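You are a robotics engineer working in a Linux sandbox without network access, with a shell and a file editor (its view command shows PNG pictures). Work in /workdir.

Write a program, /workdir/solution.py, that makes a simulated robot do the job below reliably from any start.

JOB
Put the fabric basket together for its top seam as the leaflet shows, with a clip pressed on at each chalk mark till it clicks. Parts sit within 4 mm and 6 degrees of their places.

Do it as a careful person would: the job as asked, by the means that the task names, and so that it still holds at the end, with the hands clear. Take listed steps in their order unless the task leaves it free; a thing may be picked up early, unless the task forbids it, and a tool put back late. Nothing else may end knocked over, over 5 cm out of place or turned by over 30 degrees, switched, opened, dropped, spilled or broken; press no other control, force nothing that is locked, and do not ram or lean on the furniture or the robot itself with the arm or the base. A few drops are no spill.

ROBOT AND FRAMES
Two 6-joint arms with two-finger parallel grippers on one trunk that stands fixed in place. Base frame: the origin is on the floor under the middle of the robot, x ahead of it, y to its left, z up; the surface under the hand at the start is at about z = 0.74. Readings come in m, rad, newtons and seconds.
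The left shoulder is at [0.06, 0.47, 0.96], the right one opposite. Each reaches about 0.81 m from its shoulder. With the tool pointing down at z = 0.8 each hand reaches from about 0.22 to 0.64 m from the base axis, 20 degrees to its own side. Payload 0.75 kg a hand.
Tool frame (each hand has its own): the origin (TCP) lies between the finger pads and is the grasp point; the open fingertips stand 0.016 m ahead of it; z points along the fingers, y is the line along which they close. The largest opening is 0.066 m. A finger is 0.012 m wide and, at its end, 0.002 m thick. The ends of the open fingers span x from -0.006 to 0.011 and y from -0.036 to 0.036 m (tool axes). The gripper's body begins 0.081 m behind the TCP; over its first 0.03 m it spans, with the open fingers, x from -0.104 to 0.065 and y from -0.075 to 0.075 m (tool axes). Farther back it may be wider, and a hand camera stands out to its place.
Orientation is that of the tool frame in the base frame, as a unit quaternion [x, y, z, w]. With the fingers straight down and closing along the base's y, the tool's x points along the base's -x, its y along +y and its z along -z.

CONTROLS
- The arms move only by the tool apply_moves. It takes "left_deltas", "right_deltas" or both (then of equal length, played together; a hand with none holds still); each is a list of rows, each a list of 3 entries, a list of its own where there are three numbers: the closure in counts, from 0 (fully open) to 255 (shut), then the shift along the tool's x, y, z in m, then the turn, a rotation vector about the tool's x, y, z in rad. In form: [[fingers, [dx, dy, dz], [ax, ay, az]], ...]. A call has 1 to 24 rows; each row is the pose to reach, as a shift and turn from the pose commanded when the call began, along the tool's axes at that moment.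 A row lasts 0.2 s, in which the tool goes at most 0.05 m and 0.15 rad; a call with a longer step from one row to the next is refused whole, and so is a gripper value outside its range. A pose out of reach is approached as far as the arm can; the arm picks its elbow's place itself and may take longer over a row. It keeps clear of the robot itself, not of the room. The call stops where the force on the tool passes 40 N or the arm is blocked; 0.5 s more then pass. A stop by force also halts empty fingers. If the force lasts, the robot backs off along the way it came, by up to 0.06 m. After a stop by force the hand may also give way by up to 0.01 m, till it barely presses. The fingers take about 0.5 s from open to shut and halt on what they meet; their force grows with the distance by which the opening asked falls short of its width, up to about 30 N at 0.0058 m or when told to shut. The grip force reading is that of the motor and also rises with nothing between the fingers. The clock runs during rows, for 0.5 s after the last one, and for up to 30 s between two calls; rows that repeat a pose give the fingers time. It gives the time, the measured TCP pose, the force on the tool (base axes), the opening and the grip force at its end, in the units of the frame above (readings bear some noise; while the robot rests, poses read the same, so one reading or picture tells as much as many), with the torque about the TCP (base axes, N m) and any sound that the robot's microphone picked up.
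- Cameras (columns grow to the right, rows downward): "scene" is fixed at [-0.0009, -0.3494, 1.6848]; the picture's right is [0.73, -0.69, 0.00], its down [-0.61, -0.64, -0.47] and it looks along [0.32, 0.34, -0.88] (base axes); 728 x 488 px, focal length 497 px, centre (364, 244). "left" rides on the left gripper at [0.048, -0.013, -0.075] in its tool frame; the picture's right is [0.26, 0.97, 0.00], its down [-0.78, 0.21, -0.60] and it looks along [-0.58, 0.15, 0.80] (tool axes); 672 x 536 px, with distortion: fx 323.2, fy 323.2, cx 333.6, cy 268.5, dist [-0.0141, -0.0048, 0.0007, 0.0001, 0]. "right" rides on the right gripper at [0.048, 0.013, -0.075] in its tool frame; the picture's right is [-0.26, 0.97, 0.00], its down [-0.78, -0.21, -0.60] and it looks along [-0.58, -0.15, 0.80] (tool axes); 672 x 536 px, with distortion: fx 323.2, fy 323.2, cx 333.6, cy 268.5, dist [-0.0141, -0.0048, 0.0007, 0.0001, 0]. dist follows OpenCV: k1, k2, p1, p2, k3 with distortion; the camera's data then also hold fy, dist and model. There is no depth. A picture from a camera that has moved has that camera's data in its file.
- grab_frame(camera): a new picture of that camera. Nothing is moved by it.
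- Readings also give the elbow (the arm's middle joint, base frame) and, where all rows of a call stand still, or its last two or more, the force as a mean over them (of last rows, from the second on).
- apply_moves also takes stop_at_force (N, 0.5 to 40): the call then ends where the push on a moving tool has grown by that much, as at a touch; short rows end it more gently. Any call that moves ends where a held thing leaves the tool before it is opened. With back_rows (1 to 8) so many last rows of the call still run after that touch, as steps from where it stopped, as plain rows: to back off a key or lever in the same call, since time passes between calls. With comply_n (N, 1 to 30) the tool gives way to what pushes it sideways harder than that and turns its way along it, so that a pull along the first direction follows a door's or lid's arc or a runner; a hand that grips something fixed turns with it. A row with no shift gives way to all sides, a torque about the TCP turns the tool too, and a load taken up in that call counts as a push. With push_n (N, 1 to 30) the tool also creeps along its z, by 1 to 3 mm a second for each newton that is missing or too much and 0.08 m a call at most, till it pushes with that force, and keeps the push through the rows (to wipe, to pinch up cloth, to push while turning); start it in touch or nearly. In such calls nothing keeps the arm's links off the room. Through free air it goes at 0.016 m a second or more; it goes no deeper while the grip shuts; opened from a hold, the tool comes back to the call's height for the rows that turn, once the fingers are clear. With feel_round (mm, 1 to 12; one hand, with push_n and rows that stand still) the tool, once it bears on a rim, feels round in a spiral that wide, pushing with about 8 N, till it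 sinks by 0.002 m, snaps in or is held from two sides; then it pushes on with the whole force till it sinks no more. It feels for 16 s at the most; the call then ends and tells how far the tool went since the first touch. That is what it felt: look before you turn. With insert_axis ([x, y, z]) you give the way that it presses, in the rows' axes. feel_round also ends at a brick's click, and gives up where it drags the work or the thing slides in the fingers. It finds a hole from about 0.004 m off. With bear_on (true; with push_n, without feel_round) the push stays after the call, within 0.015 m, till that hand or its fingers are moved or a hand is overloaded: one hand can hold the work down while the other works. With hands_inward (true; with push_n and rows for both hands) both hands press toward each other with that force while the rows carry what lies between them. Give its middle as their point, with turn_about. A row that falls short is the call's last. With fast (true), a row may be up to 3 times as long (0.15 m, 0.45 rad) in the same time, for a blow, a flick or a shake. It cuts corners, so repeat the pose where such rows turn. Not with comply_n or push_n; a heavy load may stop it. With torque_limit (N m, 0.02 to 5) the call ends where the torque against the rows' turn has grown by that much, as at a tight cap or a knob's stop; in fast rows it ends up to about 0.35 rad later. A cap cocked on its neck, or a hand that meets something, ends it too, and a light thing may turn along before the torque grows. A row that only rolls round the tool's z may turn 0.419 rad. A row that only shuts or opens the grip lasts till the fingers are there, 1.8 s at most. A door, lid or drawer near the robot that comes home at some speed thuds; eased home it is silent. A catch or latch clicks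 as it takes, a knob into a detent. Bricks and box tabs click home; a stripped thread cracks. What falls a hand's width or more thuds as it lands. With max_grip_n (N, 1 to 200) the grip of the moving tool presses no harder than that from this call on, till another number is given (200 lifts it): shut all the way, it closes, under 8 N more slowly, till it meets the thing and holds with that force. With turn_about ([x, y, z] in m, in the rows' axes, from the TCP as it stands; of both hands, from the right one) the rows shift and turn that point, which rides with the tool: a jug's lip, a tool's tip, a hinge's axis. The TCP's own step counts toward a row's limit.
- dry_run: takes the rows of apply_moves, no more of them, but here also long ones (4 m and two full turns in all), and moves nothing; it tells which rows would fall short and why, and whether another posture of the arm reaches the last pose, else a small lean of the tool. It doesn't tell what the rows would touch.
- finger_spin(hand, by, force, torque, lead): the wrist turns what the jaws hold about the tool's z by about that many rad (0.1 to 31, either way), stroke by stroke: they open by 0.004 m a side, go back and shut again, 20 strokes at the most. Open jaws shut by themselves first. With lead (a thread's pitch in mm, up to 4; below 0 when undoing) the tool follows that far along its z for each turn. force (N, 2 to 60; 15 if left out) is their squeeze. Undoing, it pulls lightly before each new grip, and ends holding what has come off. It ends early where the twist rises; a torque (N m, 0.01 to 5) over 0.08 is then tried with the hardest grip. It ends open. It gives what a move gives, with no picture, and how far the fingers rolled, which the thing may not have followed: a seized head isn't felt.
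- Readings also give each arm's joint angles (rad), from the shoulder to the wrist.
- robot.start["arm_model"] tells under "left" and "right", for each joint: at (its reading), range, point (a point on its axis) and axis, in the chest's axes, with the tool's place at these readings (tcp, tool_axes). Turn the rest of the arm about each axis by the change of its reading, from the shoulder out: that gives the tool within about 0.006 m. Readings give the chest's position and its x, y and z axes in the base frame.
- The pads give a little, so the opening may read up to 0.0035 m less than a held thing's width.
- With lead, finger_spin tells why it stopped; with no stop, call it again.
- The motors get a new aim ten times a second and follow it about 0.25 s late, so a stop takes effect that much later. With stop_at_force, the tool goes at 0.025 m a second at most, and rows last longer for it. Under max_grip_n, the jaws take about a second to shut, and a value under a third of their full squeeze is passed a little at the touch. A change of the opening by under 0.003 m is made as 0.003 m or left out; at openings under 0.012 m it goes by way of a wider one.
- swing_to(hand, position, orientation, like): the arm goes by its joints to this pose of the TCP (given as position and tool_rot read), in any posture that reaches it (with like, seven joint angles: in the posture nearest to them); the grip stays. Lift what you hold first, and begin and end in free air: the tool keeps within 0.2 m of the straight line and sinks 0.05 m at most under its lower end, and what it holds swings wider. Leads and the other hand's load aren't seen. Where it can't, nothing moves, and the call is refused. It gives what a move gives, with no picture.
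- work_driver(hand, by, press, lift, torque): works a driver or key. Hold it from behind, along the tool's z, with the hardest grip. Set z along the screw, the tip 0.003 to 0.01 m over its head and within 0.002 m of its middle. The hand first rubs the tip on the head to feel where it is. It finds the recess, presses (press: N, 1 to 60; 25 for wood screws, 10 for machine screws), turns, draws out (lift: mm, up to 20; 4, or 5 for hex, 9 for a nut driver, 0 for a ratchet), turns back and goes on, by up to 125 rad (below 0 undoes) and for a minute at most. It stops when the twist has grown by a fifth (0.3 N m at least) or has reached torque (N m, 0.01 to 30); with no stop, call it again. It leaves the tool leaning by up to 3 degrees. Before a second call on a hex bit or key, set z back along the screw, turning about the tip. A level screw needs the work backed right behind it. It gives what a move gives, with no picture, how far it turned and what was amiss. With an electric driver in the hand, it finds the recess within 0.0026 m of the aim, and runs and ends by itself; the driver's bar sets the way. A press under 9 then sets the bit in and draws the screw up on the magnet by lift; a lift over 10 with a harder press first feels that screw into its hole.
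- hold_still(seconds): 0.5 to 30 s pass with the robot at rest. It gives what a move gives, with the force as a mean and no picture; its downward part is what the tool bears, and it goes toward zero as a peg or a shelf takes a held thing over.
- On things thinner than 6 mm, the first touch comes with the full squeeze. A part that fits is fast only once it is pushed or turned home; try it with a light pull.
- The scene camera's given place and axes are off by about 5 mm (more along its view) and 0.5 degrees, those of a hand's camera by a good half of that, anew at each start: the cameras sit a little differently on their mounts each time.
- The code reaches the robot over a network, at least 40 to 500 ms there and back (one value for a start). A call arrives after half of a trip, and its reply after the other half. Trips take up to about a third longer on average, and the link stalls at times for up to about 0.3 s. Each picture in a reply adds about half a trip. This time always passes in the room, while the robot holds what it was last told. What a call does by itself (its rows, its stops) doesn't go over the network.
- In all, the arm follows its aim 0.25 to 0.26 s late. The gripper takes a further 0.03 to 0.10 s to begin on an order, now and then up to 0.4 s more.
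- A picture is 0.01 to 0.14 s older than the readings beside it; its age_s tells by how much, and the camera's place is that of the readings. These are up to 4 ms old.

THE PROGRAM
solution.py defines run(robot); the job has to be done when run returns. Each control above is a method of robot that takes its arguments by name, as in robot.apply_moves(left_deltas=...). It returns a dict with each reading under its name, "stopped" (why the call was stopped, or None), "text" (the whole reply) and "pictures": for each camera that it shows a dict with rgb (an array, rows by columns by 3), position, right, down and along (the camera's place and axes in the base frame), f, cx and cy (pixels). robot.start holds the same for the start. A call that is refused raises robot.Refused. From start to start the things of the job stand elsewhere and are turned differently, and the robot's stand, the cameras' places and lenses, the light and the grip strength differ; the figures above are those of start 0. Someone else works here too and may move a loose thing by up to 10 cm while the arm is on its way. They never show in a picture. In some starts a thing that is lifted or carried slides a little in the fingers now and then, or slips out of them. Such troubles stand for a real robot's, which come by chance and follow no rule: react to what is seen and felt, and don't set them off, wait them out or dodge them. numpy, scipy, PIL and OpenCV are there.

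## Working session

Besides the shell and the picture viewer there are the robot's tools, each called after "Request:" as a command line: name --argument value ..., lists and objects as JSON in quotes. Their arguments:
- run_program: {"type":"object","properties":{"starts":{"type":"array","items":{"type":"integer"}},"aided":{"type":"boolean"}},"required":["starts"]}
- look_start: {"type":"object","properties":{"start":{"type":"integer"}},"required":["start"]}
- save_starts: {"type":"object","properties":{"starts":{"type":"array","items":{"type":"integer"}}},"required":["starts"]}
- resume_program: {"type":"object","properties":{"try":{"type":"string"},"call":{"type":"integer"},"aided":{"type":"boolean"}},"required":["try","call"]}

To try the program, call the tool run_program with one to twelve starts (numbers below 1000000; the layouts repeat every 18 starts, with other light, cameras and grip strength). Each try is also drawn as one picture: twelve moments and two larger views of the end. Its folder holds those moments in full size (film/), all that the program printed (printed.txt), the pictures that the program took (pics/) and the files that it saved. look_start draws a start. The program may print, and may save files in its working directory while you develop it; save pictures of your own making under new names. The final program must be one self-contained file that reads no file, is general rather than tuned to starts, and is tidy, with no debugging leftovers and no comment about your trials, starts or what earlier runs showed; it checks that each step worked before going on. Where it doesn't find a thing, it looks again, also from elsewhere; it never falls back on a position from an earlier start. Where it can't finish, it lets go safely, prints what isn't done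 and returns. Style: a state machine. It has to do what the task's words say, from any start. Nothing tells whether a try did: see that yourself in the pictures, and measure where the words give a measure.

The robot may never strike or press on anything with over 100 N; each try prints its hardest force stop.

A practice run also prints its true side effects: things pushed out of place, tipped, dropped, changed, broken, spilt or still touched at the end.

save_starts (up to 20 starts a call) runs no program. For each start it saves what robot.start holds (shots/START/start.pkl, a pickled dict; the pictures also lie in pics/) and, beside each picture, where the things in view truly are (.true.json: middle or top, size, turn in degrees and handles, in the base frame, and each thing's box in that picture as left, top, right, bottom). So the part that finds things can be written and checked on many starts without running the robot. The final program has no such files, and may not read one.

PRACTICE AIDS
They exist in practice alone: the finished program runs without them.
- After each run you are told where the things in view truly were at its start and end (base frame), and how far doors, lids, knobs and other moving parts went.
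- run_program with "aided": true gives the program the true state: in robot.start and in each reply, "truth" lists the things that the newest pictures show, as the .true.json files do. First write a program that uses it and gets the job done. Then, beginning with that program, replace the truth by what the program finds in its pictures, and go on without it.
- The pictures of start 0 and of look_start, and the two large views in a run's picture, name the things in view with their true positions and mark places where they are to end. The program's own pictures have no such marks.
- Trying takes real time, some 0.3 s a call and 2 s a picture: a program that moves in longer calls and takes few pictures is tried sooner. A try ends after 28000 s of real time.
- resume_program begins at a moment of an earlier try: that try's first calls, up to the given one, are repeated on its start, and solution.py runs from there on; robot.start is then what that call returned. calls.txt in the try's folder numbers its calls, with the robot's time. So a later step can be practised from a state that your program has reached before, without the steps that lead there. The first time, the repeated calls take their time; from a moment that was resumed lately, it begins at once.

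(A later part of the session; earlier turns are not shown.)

```bash
cd /workdir && cat src/g_job.py
```

```text
# ---------------------------------------------------------------- the job

PARKED = {'left': Pose([0.26, 0.42, 1.02], DOWN), 'right': Pose([0.28, -0.40, 1.02], DOWN)}
HALF_TURN = flat(0, 0, 0, np.pi)
FLIPS = (Pose(), HALF_TURN)
AJAR = 0.026
SHEET_PLAY = (0.002, 0.0004, 0.025, 0.008)


class Part:
    """A big thing that is searched by its colour: its model, outer size, level and the least share of a good fit."""

    def __init__(self, name, model, colour, size, level, need):
        self.name, self.model, self.colour, self.size, self.level, self.need = name, model, colour, size, level, need


SHELL_PART = Part('shell', SHELL, 'deep red', (0.19, 0.14, 0.1), TABLE, 0.72)
LINED_PART = Part('shell', LINED, 'deep red', (0.19, 0.14, 0.1), TABLE, 0.6)
BASKET_PART = Part('shell', BASKET, 'deep red', (0.19, 0.14, 0.1), TABLE, 0.6)
LINING_PART = Part('lining', LINING, 'stripes', (0.18, 0.13, 0.096), MAT, 0.72)
PAD_PART = Part('pad', PAD, 'deep red', (0.167, 0.117, 0.004), MAT, 0.75)
RACK_PART = Part('rack', RACK, 'felt', (0.28, 0.28, 0.008), TABLE, 0.58)


def pinch(point, yaw, tilt):
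    """A tool pose on an upright wall that runs along yaw; the camera is ahead and the fingers lean ahead by tilt."""
    return Pose(point, rz(yaw) @ ry(-tilt) @ rz(np.pi) @ DOWN)


def wall_grips(half_x, half_y, z, tilts, ways=(90, -90), from_corner=1.0):
    """Grips on a box's walls, in their middle or at some distance from the corner ahead."""
    walls = zip(rad([0, 180, 90, 270]), (half_x, half_x, half_y, half_y), (half_y, half_y, half_x, half_x))
    return [pinch(rz(a) @ [r, np.sign(b) * max(0, half - from_corner), z], a + b, rad(t))
            for (a, r, half), t, b in product(walls, tilts, rad(ways))]


def upright(pose, level=None):
    return flat(*pose.p[:2], pose.p[2] if level is None else level, pose.yaw)


class Insert:
    """The lining or the pad: its grips, its level at home, and the shell before and after it went in."""

    def __init__(self, part, grips, home, before, after):
        self.name, self.part, self.grips, self.home, self.before, self.after = part.name, part, grips, home, before, after


class Sheet:
    """A stiffener or handle: where it waits in the rack, and its wall and final level in the basket."""

    def __init__(self, name, model, length, height, slot, along, wall, level):
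        self.name, self.model, self.length, self.height, self.wall, self.level = name, model, length, height, wall, level
        self.in_rack = flat(slot / 1000, along, 0.008, np.pi / 2)
        self.home = wall.shifted(0, 0, level)
        self.corner = Pose([length / 2, 0, 0])


def inserts():
    lining_grips = wall_grips(0.0873, 0.0623, 0.088, (0, 12, -12, 24, -24, 35), (-90,), 0.033)
    tab_grips = [pinch([0, 0, 0.03], a, rad(t)) for t in (0, 10, -10, 20, -20, 28, -28) for a in (0, np.pi)]
    return [Insert(LINING_PART, lining_grips, 0.004, SHELL_PART, LINED_PART),
            Insert(PAD_PART, tab_grips, 0.007, LINED_PART, BASKET_PART)]


def sheets():
    long_walls = [flat(0, s * 0.06525, 0) for s in (1, -1)]
    short_walls = [flat(s * 0.09025, 0, 0, np.pi / 2) for s in (1, -1)]
    return ([Sheet('long stiffener', LONG_CARD, 0.154, 0.092, x, 0.062, w, 0.004) for x, w in zip(SLOTS[1:], long_walls)]
            + [Sheet('short stiffener', SHORT_CARD, 0.104, 0.058, x, -0.09, w, 0.004) for x, w in zip(SLOTS[1:], short_walls)]
            + [Sheet('handle', HANDLE, 0.104, 0.104, SLOTS[0], y, w, 0.062) for y, w in zip((-0.072, 0.072), short_walls)])


class Scene:
    """What is known of the things on the table, and what is still to be done."""

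    def __init__(self):
        self.place = {'shell': flat(0.45, 0.05, TABLE), 'lining': flat(0.5, 0.38, MAT),
                      'pad': flat(0.38, 0.38, MAT), 'rack': flat(0.44, -0.23, TABLE)}
        self.inserts, self.sheets = inserts(), sheets()
        self.seats = [flat(x / 1000, s * 0.0655, RIM - 0.019) for s in (-1, 1) for x in MARKS]
        self.fitted, self.spots, self.arms = [], [], []
        self.surveyed = self.on_bench = False

    @property
    def basket(self):
        return self.inserts[0].before if self.inserts else BASKET_PART

    def fittings(self, basket):
        return [(model, basket * pose) for model, pose in self.fitted]

    def waiting(self):
        return [(sheet.model, self.place['rack'] * sheet.in_rack) for sheet in self.sheets]

    def obstacles(self, arm, but=None):
        """The things that an arm has to keep clear of, without its load and the clip at the spot `but`."""
        rack, basket = self.place['rack'], self.place['shell']
        things = [(RACK, rack), (MAT_BULK, flat(0.45, 0.38, TABLE)), (BASE_PLATE, flat(0, 0, TABLE))]
        if self.sheets:
            things.append((STREWN_BULK, rack))
        things += [(HAND_BULK, other.now) for other in self.arms if other is not arm]
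        things += self.waiting()[arm.load in (LONG_CARD, SHORT_CARD, HANDLE):]
        things += [(SPOT_BULK, flat(*p[:2], TABLE)) for p in self.spots if p is not but]
        if not self.surveyed:
            return things + [(MAT_BULK, flat(0.45, y, TABLE + 0.01)) for y in (-0.3, 0.05)]
        if arm.load is not BASKET:
            bulks = {HANDLE: HANDLE_BULK, CLIP: CLIP_BULK}
            things += [(BASKET_BULK, basket)] + [(bulks[m], pose) for m, pose in self.fittings(basket) if m in bulks]
        return things + [(SIDE_WALL, flat(*rack.p))]

    def undone(self):
        return [x.name for x in self.inserts + self.sheets] + ['clip'] * len(self.seats)


class Job:
    """The states of the job are the methods that return the name of the next state."""

    def __init__(self, robot):
        self.scene = Scene()
        self.left, self.right = self.scene.arms = [Arm(robot, side, self.scene) for side in ('left', 'right')]
        self.place = self.scene.place
        self.source = self.target = self.bench = self.failed = None
        self.setbacks = 0

    # ------------------------------------------------------------ finding and grasping

    def locate(self, arm, part, distance=0.25, swing=0, slant=25):
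        """Fits a standing part where it was last seen; else searches around, also from other sides."""
        guess = upright(self.place[part.name], part.level)
        spread = (0.01, 0.01, 0.004, 0.015, 0.015, 0.06) if len(arm.sightings) > 2 else (0.02, 0.02, 0.015, 0.05, 0.05, 0.1)
        aim, far = guess.p, distance

        def fit_from(pose):
            others = self.scene.fittings(pose) if part is BASKET_PART else []
            others += [(a.load, a.now * a.held) for a in self.scene.arms if a.load]
            return fit_outline(shot, part.model, pose, spread, (25, 12, 5), others)

        for attempt in range(8):
            shot = arm.look_at(aim * [1, 1, 0] + [0, 0, part.level + part.size[2] / 2], far, swing, slant)
            fit = fit_from(guess)
            if fit.share < part.need:
                starts = [p * flat(0, 0, 0, a) for p in search_box([shot], part.colour, part.size, part.level, aim, 0.22)
                          for a in (0, -0.15, 0.15)]
                period = np.pi / 2 if part is RACK_PART else np.pi
                starts = [flat(*p.p, guess.yaw + wrap(p.yaw - guess.yaw, period)) for p in starts]
                fit = max((fit_from(p) for p in starts), key=lambda f: f.share * (f.count > 50))
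            log('  locate', part.name, attempt, f'{fit.share:.2f}', fit.count, pp(fit.pose))  #D
            draw(shot, [fit], part.name)  #D
            if fit.share >= part.need and fit.count > 50:
                guess, self.place[part.name] = upright(fit.pose, part.level), upright(fit.pose)
                if far == distance and np.linalg.norm((guess.p - aim)[:2]) < 0.04:
                    return shot, fit.pose
                aim, far = guess.p, distance
            else:
                swing += (50, -100)[attempt % 2]
                aim, far = guess.p + 0.08 * (attempt > 1) * rz(2.1 * attempt)[0], 0.38
        raise Setback(f'the {part.name} is not found')

    def calibrate(self, arm, part, views):
        """Learns the arm's joint offsets from several views of one part."""
        name = len(arm.sightings)
        for distance, swing, slant in views:
            before = self.place[part.name]
            shot, pose = self.locate(arm, part, distance, swing, slant)
            if pose.apart(before)[0] > (0.012 if len(arm.sightings) > 2 else 0.035):
                name = len(arm.sightings)
            pose = arm.learn(shot, pose, part.level, part.size[2], name)
            self.place[part.name] = upright(pose, part.level)
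            log('  learn', pp(pose), np.degrees(arm.offset))  #D

    def grasp(self, arm, model, pose, hold, thickness, rise=0.03):
        """Closes the open hand on a part and checks the opening."""
        arm.arrive(pose * hold, rise=rise)
        self.source = arm.goal
        arm.fingers(0)
        arm.load, arm.held = model, arm.now.inv() * pose
        log('  grasp', pv(hold), pv(arm.held * hold), arm.gap)  #D
        if not max(0.0006, thickness - 0.0035) < arm.gap < thickness + 0.002:
            arm.fingers(0.035)
            raise Setback('the grip has missed')

    def pick_up(self, arm, part, pose, hold, thickness):
        """Goes over a big part, looks whether it still stands there and lifts it."""
        arm.fingers(0.036)
        arm.travel(arm.raised(pose * hold, (pose * hold).p[2] + 0.055))
        shot = arm.look()
        fit = fit_outline(shot, part.model, pose, (0.003, 0.003, 0.002, 0.008, 0.008, 0.02), (12, 5), pivot=hold.p)
        log('  before', f'{fit.share:.2f}', fit.count, pv(pose.inv() * fit.pose))  #D
        draw(shot, [fit], 'before')  #D
        if fit.share < 0.5:
            raise Setback(f'the {part.name} is no longer there')
        self.grasp(arm, part.model, upright(fit.pose).shifted(fit.pose(hold.p) - upright(fit.pose)(hold.p)), hold, thickness)
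        arm.rise(0.03)

    def see_held(self, arm, shot, play, plain=True):
        """Refits the held part, and tells by how much it has swung in the fingers.

        play: how far it may have slid along and across the pads, turned between them and leant against them.
        plain: the part has to be plain to see; in other pictures a weak fit is passed over.
        """
        others = [(self.scene.basket.model, self.place['shell'])] * (arm.load is not BASKET)

        def fit_with(wider, swing, reaches):
            spread = np.array([wider * play[0], play[1], wider * play[0], play[3], wider * play[2], play[3]])
            axes = arm.held.R.T ** 2
            return fit_outline(shot, arm.load, arm.now * Pose([0, 0, 0], ry(swing)) * arm.held,
                               np.r_[axes @ spread[:3], axes @ spread[3:]], reaches, others, pivot=arm.held.inv().p)

        fit = fit_with(1, 0, (14, 6))
        if fit.share < 0.8:
            wide = max((fit_with(3, swing, (30, 12, 5)) for swing in (0, -0.1, 0.1, -0.22, 0.22)), key=Fit.merit)
            fit = wide if wide.share > 0.75 and wide.merit() > fit.merit() + 8 else fit
        log('  in hand', f'{fit.share:.2f}', fit.count, pv((arm.now * arm.held).inv() * fit.pose))  #D
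        draw(shot, [fit, Fit(self.place['shell'])], 'held')  #D
        if not plain and fit.share < 0.8:
            return 0.0
        if fit.share < 0.55:
            raise Setback('the part does not hang in the hand as it should')
        swing = fit.pose.apart(arm.now * arm.held)[1]
        arm.held = arm.now.inv() * fit.pose
        return swing

    def basket_in(self, shot, arm):
        """Refits the basket in a picture from close above it."""
        before = upright(self.place['shell'], TABLE)
        others = self.scene.fittings(before) + ([(arm.load, arm.now * arm.held)] if arm.load else [])
        fit = max((fit_outline(shot, self.scene.basket.model, before, (far, far, 0.002, 0.008, 0.008, 5 * far), reaches, others)
                   for far, reaches in ((0.0015, (4,)), (0.004, (10, 5)), (0.01, (26, 12, 5)))), key=Fit.merit)
        log('  basket', f'{fit.share:.2f}', fit.count, pv(before.inv() * fit.pose))  #D
        draw(shot, [fit], 'basket')  #D
        if fit.share < 0.5 or fit.count < 15:
            raise Setback('the basket is not where it was')
        self.place['shell'] = fit.pose
        return fit

    def let_sink(self, arm):
        """Lets go of a part that slides home by itself, and feels that it has left the fingers."""
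        load, held = arm.load, arm.held
        arm.fingers(AJAR)
        arm.fingers(0)
        if arm.gap > 0.0006:
            arm.load, arm.held = load, held
            raise Blocked('it does not sink in')
        arm.fingers(AJAR)

    def withdraw(self, arm):
        arm.rise(0.05, 0.015)
        arm.fingers(OPEN)

    def park(self, arm):
        if arm.goal.apart(PARKED[arm.side])[0] > 0.02:
            arm.travel(PARKED[arm.side])

    def next_step(self):
        self.setbacks, scene = 0, self.scene
        if scene.inserts:
            return 'take_insert'
        if not scene.on_bench:
            return 'choose_bench'
        return 'take_sheet' if scene.sheets else 'take_clip' if scene.seats else 'finish'

    # ------------------------------------------------------------ states: lining and pad

    def survey(self):
        self.park(self.left)
        self.calibrate(self.right, RACK_PART, ((0.33, -30, 25), (0.3, 50, 30), (0.3, -90, 25), (0.26, -10, 45)))
        self.park(self.right)
        self.calibrate(self.left, SHELL_PART, ((0.3, 0, 30), (0.27, 60, 25), (0.27, -50, 25), (0.24, 20, 45)))
        self.scene.surveyed = True
        return self.next_step()

    def take_insert(self):
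        arm, insert, shell = self.left, self.scene.inserts[0], self.place['shell']
        self.park(self.right)
        arm.fingers(OPEN)
        pose = upright(self.locate(arm, insert.part, 0.24)[1])

        def merit(option):
            start, end = pose * option[0], shell * option[1] * option[0]
            room = arm.leeway(start, start.shifted(0, 0, 0.06), end, end.shifted(0, 0, 0.125))
            return min(room, 0.2) - 0.003 * slope(start) + abs(option[0].p[1]) - 10 * (room < 0)

        hold, self.target = max(((h, f) for h in insert.grips for f in FLIPS), key=merit)
        self.pick_up(arm, insert.part, pose, hold, 0.0025 if insert.part is LINING_PART else 0.004)
        return 'put_insert'

    def lowest(self, tool, heights):
        """The first of some heights at which the fingers, shut or ajar, stay clear of the basket's walls."""
        walls = [(SHELL_BULK, self.place['shell'])]
        return next(z for z in heights if all(clearance(tool(z), gap, walls) > 0.003 for gap in (0.003, AJAR)))

    def over_shell(self, height, corner=np.zeros(3), inset=0.0, lean=0.0):
        """The tool pose for the held insert; a corner of it may be set in from the walls, with the rest leaning up from it."""
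        sx, sy, _ = np.sign(corner)
        part = Pose(corner + [-sx * inset, -sy * inset, height], turn([-0.14 * sy * lean, 0.1 * sx * lean, 0])) * Pose(-corner)
< truncated lines 297-450 >
...rt of its rim where the held sheet's leading corner goes."""
        arm, sheet = self.right, self.scene.sheets[0]
        spot = self.target([sheet.length / 2 - 0.0006 * slope(arm.held), 0, RIM])
        fit = match_rim(shot, self.place['shell'], spot, [(arm.load, arm.now * arm.held)])
        log('  gap', f'{fit.share:.2f}', fit.count, self.target.R.T @ (self.place['shell'].inv() * fit.pose).p * 1000)  #D
        draw(shot, [Fit(arm.now * arm.held), fit], 'over')  #D
        if fit.share > 0.6 and fit.count > 12:
            self.place['shell'] = fit.pose

    def put_sheet(self):
        """The tilted sheet goes in by its leading corner, slides up to the rib there, and is set level."""
        arm, sheet = self.right, self.scene.sheets[0]
        aside, twist = ((0, 0), (0, 0), (0.8, 0), (-0.8, 0), (0, 0.6), (0, -0.6))[self.setbacks % 6]

        def corner(ahead, height, out=0.0, lift=0.01):
            return Pose([sheet.length / 2 + ahead, aside / 1000 + out, RIM + height], rz(rad(twist)) @ ry(lift / sheet.length))

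        def tool(*where, **how):
            return self.place['shell'] * self.target * corner(*where, **how) * sheet.corner.inv() * arm.held.inv()

        def arrive(*where):
            across = np.diag([0.3, 1, 0.3]) @ (self.place['shell'] * self.target).R.T
            arm.arrive(tool(*where), (arm.held * sheet.corner).p, 0.0004, across, 0.018, 4)
            return arm.look()

        def miss():
            off = tool(-0.003, 0.003)((arm.held * sheet.corner).p) - (arm.now * arm.held * sheet.corner).p
            log('   miss', off @ (self.place['shell'] * self.target).R * 1000)  #D
            return abs(off @ (self.place['shell'] * self.target).R[:, 1])

        if self.setbacks > 1:
            self.locate(arm, BASKET_PART, 0.3)
        inward = np.sign(self.target.inv().p[1])
        arm.travel(tool(-0.003, 0.02, 0.04 * inward), 0.03)
        shot = arm.look()
        self.basket_in(shot, arm)
        self.see_held(arm, shot, SHEET_PLAY)
        shot = arrive(-0.003, 0.007, 0.011)
        self.see_held(arm, shot, SHEET_PLAY, False)
        self.see_gap(shot)
        for _ in range(3):
            self.see_gap(arrive(-0.003, 0.003))
            if miss() < 0.0006:
                break
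        arm.sink(arm.goal.shifted(0, 0, -0.008), step=0.0015)
        arm.sink(tool(0.0015, -0.006), tool(0.0015, -0.02), step=0.0015)
        shot = arm.look()
        self.see_gap(shot)
        if self.see_held(arm, shot, SHEET_PLAY, False) > rad(2):
            raise Blocked(f'the {sheet.name} has caught on the rim')
        depth = self.lowest(lambda d: tool(0, -d, lift=0), np.arange(RIM - sheet.level - 0.002, 0, -0.001))
        arm.sink(tool(0, -0.022, lift=0), tool(0, -depth, lift=0), step=0.004, stop_at_force=14)
        if sheet.model is not HANDLE:
            self.let_sink(arm)
        arm.fingers(AJAR)
        self.withdraw(arm)
        return 'check_sheet'

    def check_sheet(self):
        arm, sheet = self.right, self.scene.sheets[0]
        if sheet.model is HANDLE:
            basket = self.place['shell']
            home = basket * sheet.home
            shot = arm.look_at(home([0, 0, 0.05]), 0.22, 0, 45)
            basket = self.basket_in(shot, arm).pose
            home = basket * sheet.home
            fit = fit_outline(shot, HANDLE, home, (0.002, 0.0005, 0.004, 0.03, 0.05, 0.005), (14, 6), [(BASKET, basket)], pivot=(0, 0, 0.03))
            log('  check', f'{fit.share:.2f}', fit.count, pv(home.inv() * fit.pose))  #D
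            draw(shot, [fit], 'check')  #D
        tell('stiff', 'handle', 'shell')  #D
        self.scene.fitted.append((sheet.model, sheet.home))
        self.scene.sheets.pop(0)
        self.scene.spots.clear()
        return self.next_step()

    # ------------------------------------------------------------ states: clips

    def see_clips(self, point, distance, swing):
        """Looks at a part of the table and notes the loose clips there."""
        scene, shot = self.scene, self.right.look_at(point, distance, swing, 15)
        fast = np.array([pose(CLIP_MIDDLE) for model, pose in scene.fittings(self.place['shell']) if model is CLIP] + [[0, 0, 0]])
        for spot in green_spots(shot):
            x, y, _ = self.place['rack'].inv()(spot)
            on_rim = np.linalg.norm(np.cross(fast - shot.camera.p, unit(spot - shot.camera.p)), axis=1).min() < 0.022
            if -0.25 < x < 0.17 and -0.43 < y < 0.4 and not on_rim and shot.sample(shot.free, shot.project(spot[None]))[0]:
                if all(np.linalg.norm(spot - p) > 0.018 for p in scene.spots):
                    scene.spots.append(spot)
        log('  spots', np.round(np.array(scene.spots).reshape(-1, 3)[:, :2] * 1000).tolist())  #D
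        draw(shot, [], 'spots')  #D

    def find_clips(self):
        scene, rack = self.scene, self.place['rack']
        self.right.fingers(OPEN)
        self.locate(self.right, RACK_PART, 0.3)
        scene.spots.clear()
        for x, y in ((-0.07, 0.13), (-0.07, -0.1), (-0.1, -0.3), (0.06, 0.2), (0.06, -0.05), (0.0, -0.27)):
            self.see_clips(rack([x, y, 0.02]), 0.28, 40 * (self.setbacks % 3))
            if len(scene.spots) >= len(scene.seats):
                break
        if not scene.spots:
            raise Setback('no loose clip is found')
        scene.spots.sort(key=lambda p: np.linalg.norm(p - self.place['shell'].p))
        return 'take_clip' if scene.on_bench else 'choose_bench'

    def can_grip(self, tool, obstacles):
        arm = self.right
        return (abs(tool.R[2, 1]) < 0.2 and slope(tool) < 56 and arm.leeway(tool, tool.shifted(0, 0, 0.03)) > 0.03
                and clearance(tool, AJAR, obstacles) > 0)

    def seat_for(self, hold, obstacles):
        """The next seat, the way round that suits a grip best; none for a grip that can't press the clip on."""
        if abs(hold.R[1, 1]) < 0.9 or slope(hold) > 28 or not self.scene.on_bench:
            return None
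        seats = [self.scene.seats[0] * flip for flip in FLIPS]
        tools = [self.place['shell'] * seat * hold for seat in seats]
        merits = [min(self.right.leeway(tool, tool.shifted(0, 0, 0.045)) / 10, clearance(tool, AJAR, obstacles) + 0.003) for tool in tools]
        return seats[np.argmax(merits)] if max(merits) > 0 else None

    def free_places(self, near):
        """Places on the table and the rack where a clip can be put down, the best first."""
        rack, basket = self.place['rack'], self.place['shell']
        table = [(x, y, 0) for x in np.arange(-0.15, 0.06, 0.025) for y in (0.185, 0.21, -0.185, -0.22, -0.26, -0.3)]
        lanes = [(x, y, 0.008) for x in (-0.078, -0.02) for y in np.arange(-0.1, 0.11, 0.025)]
        places = [p for p in rack(table + lanes) if all(np.linalg.norm((p - q)[:2]) > 0.04 for q in self.scene.spots if q is not near)
                  and all((np.abs(b.inv()(p)[:2]) > [0.13, 0.105]).any() for b in (basket, self.bench))]
        return sorted(places, key=lambda p: np.linalg.norm((p - near)[:2]) + 20 * (p[2] - TABLE) + 3 * max(0, rack.p[0] - 0.12 - p[0]))

    def rest_for(self, hold, attitude, obstacles, near):
        """A pose in which a clip in this grip can be put down, and from which it can be taken on."""
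        turns = [ATTITUDES[attitude] * flip for flip in FLIPS]
        turns = [t for t in turns if abs((t * hold).R[2, 1]) < 0.2 and slope(t * hold) < 56]
        onward = [g for g in CLIP_GRIPS if round(slope(g)) == (0 if attitude == 'upright' else 45)
                  and (attitude != 'upright' or abs(g.R[1, 1]) > 0.9)]
        for place in self.free_places(near)[:25] if turns else ():
            poses = [flat(*place, yaw) * t for yaw in rad(np.arange(0, 360, 15)) for t in turns]
            for pose in sorted(poses, key=lambda p: -self.right.leeway(p * hold))[:10]:
                if self.can_grip(pose * hold, obstacles) and any(self.can_grip(pose * g, obstacles) for g in onward):
                    return pose
        return None

    def take_clip(self):
        arm, scene, rack = self.right, self.scene, self.place['rack']
        if not scene.spots:
            return 'find_clips'
        spot = scene.spots[0]
        scene.spots.append(scene.spots.pop(0))
        arm.fingers(OPEN)
        shots = [arm.look_at(spot, 0.15, swing + 30 * (self.setbacks % 3), 45) for swing in (-40, 40)]
        hiding = [(RACK, rack), (BASKET_BULK, self.place['shell'])]
        clip = match_clip(shots, spot, rack, hiding)
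        for shot in shots: draw(shot, [], 'clip')  #D
        log('  clip', clip.attitude, pp(clip.base), f'{clip.share:.2f}')  #D
        if clip.share < 0.6:
            scene.spots.pop()
            raise Setback('there is no clip at this spot')
        spot[:2] = clip.middle[:2]
        obstacles = scene.obstacles(arm, spot)
        grips = [g for g in CLIP_GRIPS if self.can_grip(clip.pose * g, obstacles)]
        grips.sort(key=lambda g: max(slope(clip.pose * g), slope(g) - 7) + 100 * max(0, 0.15 - arm.leeway(clip.pose * g)))
        hold = next((g for g in grips if slope(g) < 21 and self.seat_for(g, obstacles)), None)
        for attitude in ('upright', 'on its side', 'on a leg'):
            hold = hold or next((g for g in grips if self.rest_for(g, attitude, obstacles, spot)), None)
        if hold is None:
            raise Setback('there is no room to take this clip')
        log('  grip', len(grips), pv(hold), round(slope(clip.pose * hold)), round(slope(hold)))  #D
        arm.fingers(AJAR)
        arm.travel((clip.pose * hold).shifted(0, 0, 0.028))
        shot = arm.look()
        clip = refine_clip(shot, clip, hiding, 0.006, 0)
        log('  before', pp(clip.base), f'{clip.share:.2f}')  #D
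        draw(shot, [], 'before')  #D
        if clip.share < 0.55:
            raise Setback('the clip is no longer there')
        width = 0.014 if abs(hold.R[0, 1]) > 0.9 else 0.012 if slope(hold) < 21 else 0.016
        self.grasp(arm, CLIP, clip.pose, hold, width, 0.022)
        arm.held = hold.inv()
        scene.spots.pop()
        arm.rise(0.028, 0.006)
        return 'carry_clip'

    def see_held_clip(self, shot):
        arm = self.right
        fit = held_clip(shot, arm.now, arm.held)
        log('  in hand', f'{fit.share:.2f}', fit.count, pv((arm.now * arm.held).inv() * fit.pose))  #D
        if fit.share < 0.5:
            draw(shot, [fit], 'lost')  #D
            raise Setback('the clip does not sit in the hand as it should')
        arm.held = arm.now.inv() * fit.pose
        return fit

    def carry_clip(self):
        arm, obstacles = self.right, self.scene.obstacles(self.right)
        shot = arm.look()
        fit = self.see_held_clip(shot)
        draw(shot, [fit], 'held')  #D
        hold = arm.held.inv()
        self.target = self.seat_for(hold, obstacles)
        if self.target:
            return 'press_clip'
        for attitude in ('upright', 'on its side', 'on a leg'):
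            self.target = self.target or self.rest_for(hold, attitude, obstacles, arm.now.p)
        if not self.target:
            raise Setback('there is no room to put this clip down')
        return 'rest_clip'

    def rest_clip(self):
        arm = self.right
        log('  rest', pp(self.target), round(slope(self.target * arm.held.inv())))  #D
        arm.travel(self.target.shifted(0, 0, 0.025) * arm.held.inv())
        shot = arm.look()
        fit = self.see_held_clip(shot)
        draw(shot, [fit], 'held')  #D
        arm.arrive(self.target.shifted(0, 0, 0.005) * arm.held.inv(), arm.held.p, 0.0015)
        arm.line(self.target.shifted(0, 0, -0.0005) * arm.held.inv(), step=0.0015)
        log('      down', (arm.now.p - arm.goal.p) * 1000, arm.force)  #D
        arm.fingers(0.032)
        arm.rise(0.035, 0.006)
        self.scene.spots.insert(0, np.r_[self.target(CLIP_MIDDLE)[:2], TABLE + 0.021])
        return 'take_clip' if self.scene.on_bench else 'choose_bench'

    def press_clip(self):
        arm, scene = self.right, self.scene

        def tool(height):
            return (self.place['shell'] * self.target).shifted(0, 0, height) * arm.held.inv()

        arm.travel(tool(0.043))
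        for _ in range(5):
            shot = arm.look()
            fit = self.see_held_clip(shot)
            basket = self.basket_in(shot, arm)
            draw(shot, [fit, basket], 'over')  #D
            miss = (self.place['shell'] * self.target).inv() * arm.now * arm.held
            log('   miss', pv(miss))  #D
            if (np.abs(miss.p - [0, 0, 0.023]) < [0.0013, 0.001, 0.003]).all() and miss.apart(Pose())[1] < 0.04:
                break
            arm.arrive(tool(0.023), arm.held.p, 0.0008)
        else:
            raise Setback('the clip does not come over its mark')
        arm.sink(tool(0.012), step=0.003)
        arm.line(tool(-0.001), step=0.003)
        log('      down', (arm.now.p - arm.goal.p) * 1000, arm.force)  #D
        for force in (14, 21, 27):
            arm.press(0.6 * force, 0.85 * force, force, force)
            log('      press', force, (arm.now.p - arm.goal.p) * 1000, arm.force, arm.heard)  #D
            if 'snap' in arm.heard:
                break
        else:
            arm.press(15, 5, 0)
            raise Setback('the clip has not clicked')
        scene.fitted.append((CLIP, scene.seats.pop(0)))
        arm.press(0.5 * force, 0.2 * force, 0)
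        arm.fingers(AJAR)
        arm.rise(0.035)
        return self.next_step()

    # ------------------------------------------------------------ states: setbacks and the end

    def recover(self):
        """Backs off, then tries the failed step again, from its pick if the part has been lost."""
        for arm in self.scene.arms:
            if not arm.holding:
                arm.fingers(max(AJAR, arm.gap))
            if arm.goal.p[2] < 1.0:
                arm.rise(0.03)
        again = AGAIN.get(self.failed, self.failed)
        return again if any(arm.holding for arm in self.scene.arms) else LOST.get(again, again)

    def finish(self):
        for arm in self.scene.arms:
            arm.fingers(OPEN)
            self.park(arm)
        tell('clip', 'shell')  #D
        return None

    def give_up(self):
        print('Not done:', ', '.join(self.scene.undone()))
        return None


AGAIN = {'lower_lining': 'put_insert', 'lower_pad': 'put_insert'}
LOST = {'put_insert': 'take_insert', 'put_basket': 'take_basket', 'put_sheet': 'take_sheet',
        'carry_clip': 'find_clips', 'rest_clip': 'find_clips', 'press_clip': 'find_clips'}


def run(robot):
    job, state = dev_job(robot)  #D
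    while state:
        checkpoint(job, state)  #D
        try:
            state = getattr(job, state)()
        except (Setback, robot.Refused) as trouble:
            print(f'Setback in {state}: {trouble}')
            log(f'SETBACK in {state}: {trouble}')  #D
            job.setbacks += 1
            if state != 'recover':
                job.failed = state
            state = 'recover' if job.setbacks < 6 else 'give_up'
```

```bash
cd /workdir && sed -n 292,455p src/g_job.py
```

```text
    def over_shell(self, height, corner=np.zeros(3), inset=0.0, lean=0.0):
        """The tool pose for the held insert; a corner of it may be set in from the walls, with the rest leaning up from it."""
        sx, sy, _ = np.sign(corner)
        part = Pose(corner + [-sx * inset, -sy * inset, height], turn([-0.14 * sy * lean, 0.1 * sx * lean, 0])) * Pose(-corner)
        return self.place['shell'] * self.target * part * self.left.held.inv()

    def put_insert(self):
        """Lines the part up over the shell, by the hand's camera."""
        arm, lining = self.left, self.scene.inserts[0].part is LINING_PART
        arm.travel(self.over_shell(0.135), 0.025)
        self.see_held(arm, arm.look(), (0.002, 0.0006, 0.02, 0.015))
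        for _ in range(4):
            arm.arrive(self.over_shell(0.107), arm.held.p)
            shot = arm.look()
            self.basket_in(shot, arm)
            if lining:
                self.see_held(arm, shot, (0.001, 0.0004, 0.01, 0.01), False)
            miss = (self.place['shell'] * self.target).inv() * arm.now * arm.held
            log('   miss', pv(miss), (self.place['shell'] * self.target).R @ miss.p * 1000)  #D
            tell('shell', 'lining', 'pad')  #D
            if np.abs(miss.p[:2]).max() < 0.0015 and miss.apart(Pose())[1] < 0.014:
                break
        return 'lower_lining' if lining else 'lower_pad'

    def lower_lining(self):
        """Once it is in the shell's mouth, the lining is held loosely, so that it can't jam."""
        arm = self.left
        arm.sink(self.over_shell(0.087))
        arm.sink(self.over_shell(0.072), step=0.003)
        arm.squeeze(2)
        arm.sink(self.over_shell(self.lowest(self.over_shell, np.arange(0.006, 0.1, 0.001))), step=0.005, stop_at_force=14)
        self.let_sink(arm)
        self.withdraw(arm)
        return 'check_insert'

    def lower_pad(self):
        """The pad goes in by one corner, which slides up to the walls; then it is set level and lowered."""
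        arm = self.left
        corner = max((np.array([x, y, 0]) for x, y in product((-0.0835, 0.0835), (-0.0585, 0.0585))),
                     key=lambda c: arm.leeway(self.over_shell(0.106, c, 0.004, 1)))
        arm.sink(self.over_shell(0.107, corner, 0.004, 1), self.over_shell(0.091, corner, 0.004, 1), step=0.003)
        arm.sink(self.over_shell(0.09, corner, -0.0025, 1), self.over_shell(0.087, corner, -0.0025), self.over_shell(0.077), step=0.003)
        arm.sink(self.over_shell(self.lowest(self.over_shell, np.arange(0.009, 0.1, 0.001))), step=0.005, stop_at_force=14)
        arm.fingers(AJAR)
        arm.line(arm.raised(arm.goal, TABLE + 0.15), step=0.015)
        arm.fingers(OPEN)
        return 'check_insert'

    def check_insert(self):
        insert = self.scene.inserts[0]
        shot, shell = self.locate(self.left, insert.after, 0.24, slant=15)
        home = shell.shifted(0, 0, insert.home)
        fit = fit_outline(shot, insert.part.model, home, (0.002, 0.002, 0.005, 0.03, 0.03, 0.02), (10, 5), [(insert.before.model, shell)])
        log('  check', f'{fit.share:.2f}', fit.count, pv(home.inv() * fit.pose))  #D
        draw(shot, [fit], 'check')  #D
        self.scene.inserts.pop(0)
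        return self.next_step()

    # ------------------------------------------------------------ states: the basket goes beside the rack

    def choose_bench(self):
        arm, rack = self.right, self.place['rack']
        self.park(self.left)
        arm.fingers(OPEN)
        self.see_clips(rack([-0.03, -0.2, 0.02]), 0.3, 0)
        xs = np.arange(max(0.42, rack.p[0] - 0.07), 0.515, 0.005)
        benches = [flat(x, rack.p[1] - 0.262, TABLE) for x in xs]

        def in_way(bench):
            return [p for p in self.scene.spots if (np.abs(bench.inv()(p)[:2]) < [0.125, 0.097]).all()]

        def serves(bench):
            return all(self.sheet_plans(sheet, rack * sheet.in_rack, bench, 0.02) for sheet in self.scene.sheets)

        self.bench = next(filter(serves, sorted(benches, key=lambda b: len(in_way(b)) + abs(b.p[0] - 0.45))), benches[0])
        blocking = in_way(self.bench)
        log('  bench', pp(self.bench), np.array(blocking) * 1000)  #D
        self.scene.spots.sort(key=lambda p: not any(p is b for b in blocking))
        return 'take_clip' if blocking else 'take_basket'

    def take_basket(self):
        arm = self.right
        arm.fingers(OPEN)
        basket = upright(self.locate(arm, BASKET_PART, 0.25, slant=40)[1])
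        wall = [(SIDE_WALL, flat(*self.place['rack'].p))]

        def merit(option):
            start, end = basket * option[0], self.bench * option[1] * option[0]
            room = arm.leeway(start, start.shifted(0, 0, 0.06), end, end.shifted(0, 0, 0.135))
            return min(room, 0.2) - 0.003 * slope(start) - 10 * (room < 0 or clearance(end, 0.04, wall) < 0.01)

        grips = wall_grips(0.0905, 0.0655, 0.09, (0, 12, -12, 20, -20, 28, -28, 35, -35, 42, -42))
        hold, self.target = max(((h, f) for h in grips for f in FLIPS), key=merit)
        self.pick_up(arm, BASKET_PART, basket, hold, 0.009)
        return 'put_basket'

    def put_basket(self):
        arm, target = self.right, self.bench * self.target
        arm.travel(target.shifted(0, 0, 0.03) * arm.held.inv(), 0.025)
        self.see_held(arm, arm.look(), (0.003, 0.002, 0.05, 0.008))
        arm.line(target.shifted(0, 0, -0.002) * arm.held.inv(), step=0.004)
        arm.fingers(0.036)
        self.withdraw(arm)
        self.place['shell'] = upright(target, TABLE) * (HALF_TURN if target.R[0, 0] < 0 else Pose())
        self.scene.on_bench = True
        self.calibrate(arm, BASKET_PART, ((0.24, 0, 25), (0.22, 80, 25), (0.22, -80, 25)))
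        return self.next_step()

    # ------------------------------------------------------------ states: stiffeners and handles

    def sheet_plans(self, sheet, pose, basket, leeway):
        """Grips from which the camera sees the sheet's leading corner, each with its way round in the wall; the best first."""
        arm, options = self.right, []
        obstacles = [(SIDE_WALL, flat(*self.place['rack'].p))]
        for tilt, extra in product((0, 10, 20, 28, 35), (0, 0.0008)):
            lead = 0.036 + (0.0018 + extra) * tilt * (sheet.height + 0.085) / 0.177
            along = max(sheet.length / 2 - lead, -0.022 if sheet.model is HANDLE else 0.02 - sheet.length / 2)
            hold = pinch([along, 0, sheet.height - 0.003 - 10 * along ** 2 * (sheet.model is HANDLE)], 0, rad(tilt))
            for start, wall in product((pose, pose * HALF_TURN), (sheet.wall, sheet.wall * HALF_TURN)):
                end = basket * wall * Pose([0, 0, RIM]) * hold
                room = arm.leeway(start * hold, (start * hold).shifted(0, 0, 0.035),
                                  end.shifted(0, 0, 0.03), end.shifted(0, 0, max(0.02 - sheet.height, sheet.level - RIM)))
                if room > leeway and clearance(end, AJAR, obstacles) > 0:
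                    options.append((min(room, 0.18) - (0.003 + extra) * tilt, start, hold, wall))
        return [option[1:] for option in sorted(options, key=lambda option: -option[0])]

    def take_sheet(self):
        arm, sheet = self.right, self.scene.sheets[0]
        arm.fingers(OPEN)
        if self.setbacks:
            self.locate(arm, RACK_PART, 0.3)
        shot = arm.look_at((self.place['rack'] * sheet.in_rack)([0, 0, 0.6 * sheet.height]), 0.23, 20 * (self.setbacks % 3), 35)
        rack = fit_outline(shot, RACK, self.place['rack'], (0.004, 0.004, 0.002, 0.006, 0.006, 0.02), (12, 5), self.scene.waiting())
        log('  rack', f'{rack.share:.2f}', rack.count, pv(self.place['rack'].inv() * rack.pose))  #D
        self.place['rack'] = upright(rack.pose, TABLE)
        slot = rack.pose * sheet.in_rack
        fit = fit_outline(shot, sheet.model, slot, (0.006, 0.001, 0.001, 0.03, 0.005, 0.006), (16, 6),
                          self.scene.waiting()[1:] + [(RACK, rack.pose)], pivot=(0, 0, 0.01))
        log('  sheet', f'{fit.share:.2f}', fit.count, pv(slot.inv() * fit.pose))  #D
        draw(shot, [rack, fit], 'sheet')  #D
        if rack.share < 0.45 or fit.share < 0.45:
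            raise Setback(f'the {sheet.name} is not in its slot')
        pose = upright(slot * Pose(slot.inv()(fit.pose([0, 0, 0.01])) * [1, 0.5, 0]))
        plans = self.sheet_plans(sheet, pose, self.place['shell'], -0.04)
        if not plans:
            raise Blocked(f'the {sheet.name} is out of reach')
        pose, hold, self.target = plans[0]
        arm.fingers(0.03)
        arm.travel(arm.raised(pose * hold, (pose * hold).p[2] + 0.04))
        self.grasp(arm, sheet.model, pose, hold, 0.002)
        got = arm.held.inv()
        arm.held = Pose(got.p * [1, 0, 1], ry(turn_of(got.R @ hold.R.T)[1]) @ hold.R).inv()
        arm.rise(0.035, 0.006)
        log('      lifted', (arm.now.p - arm.goal.p) * 1000, arm.force)  #D
        return 'put_sheet'

    def see_gap(self, shot):
        """Refits the basket to the part of its rim where the held sheet's leading corner goes."""
        arm, sheet = self.right, self.scene.sheets[0]
        spot = self.target([sheet.length / 2 - 0.0006 * slope(arm.held), 0, RIM])
        fit = match_rim(shot, self.place['shell'], spot, [(arm.load, arm.now * arm.held)])
        log('  gap', f'{fit.share:.2f}', fit.count, self.target.R.T @ (self.place['shell'].inv() * fit.pose).p * 1000)  #D
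        draw(shot, [Fit(arm.now * arm.held), fit], 'over')  #D
```

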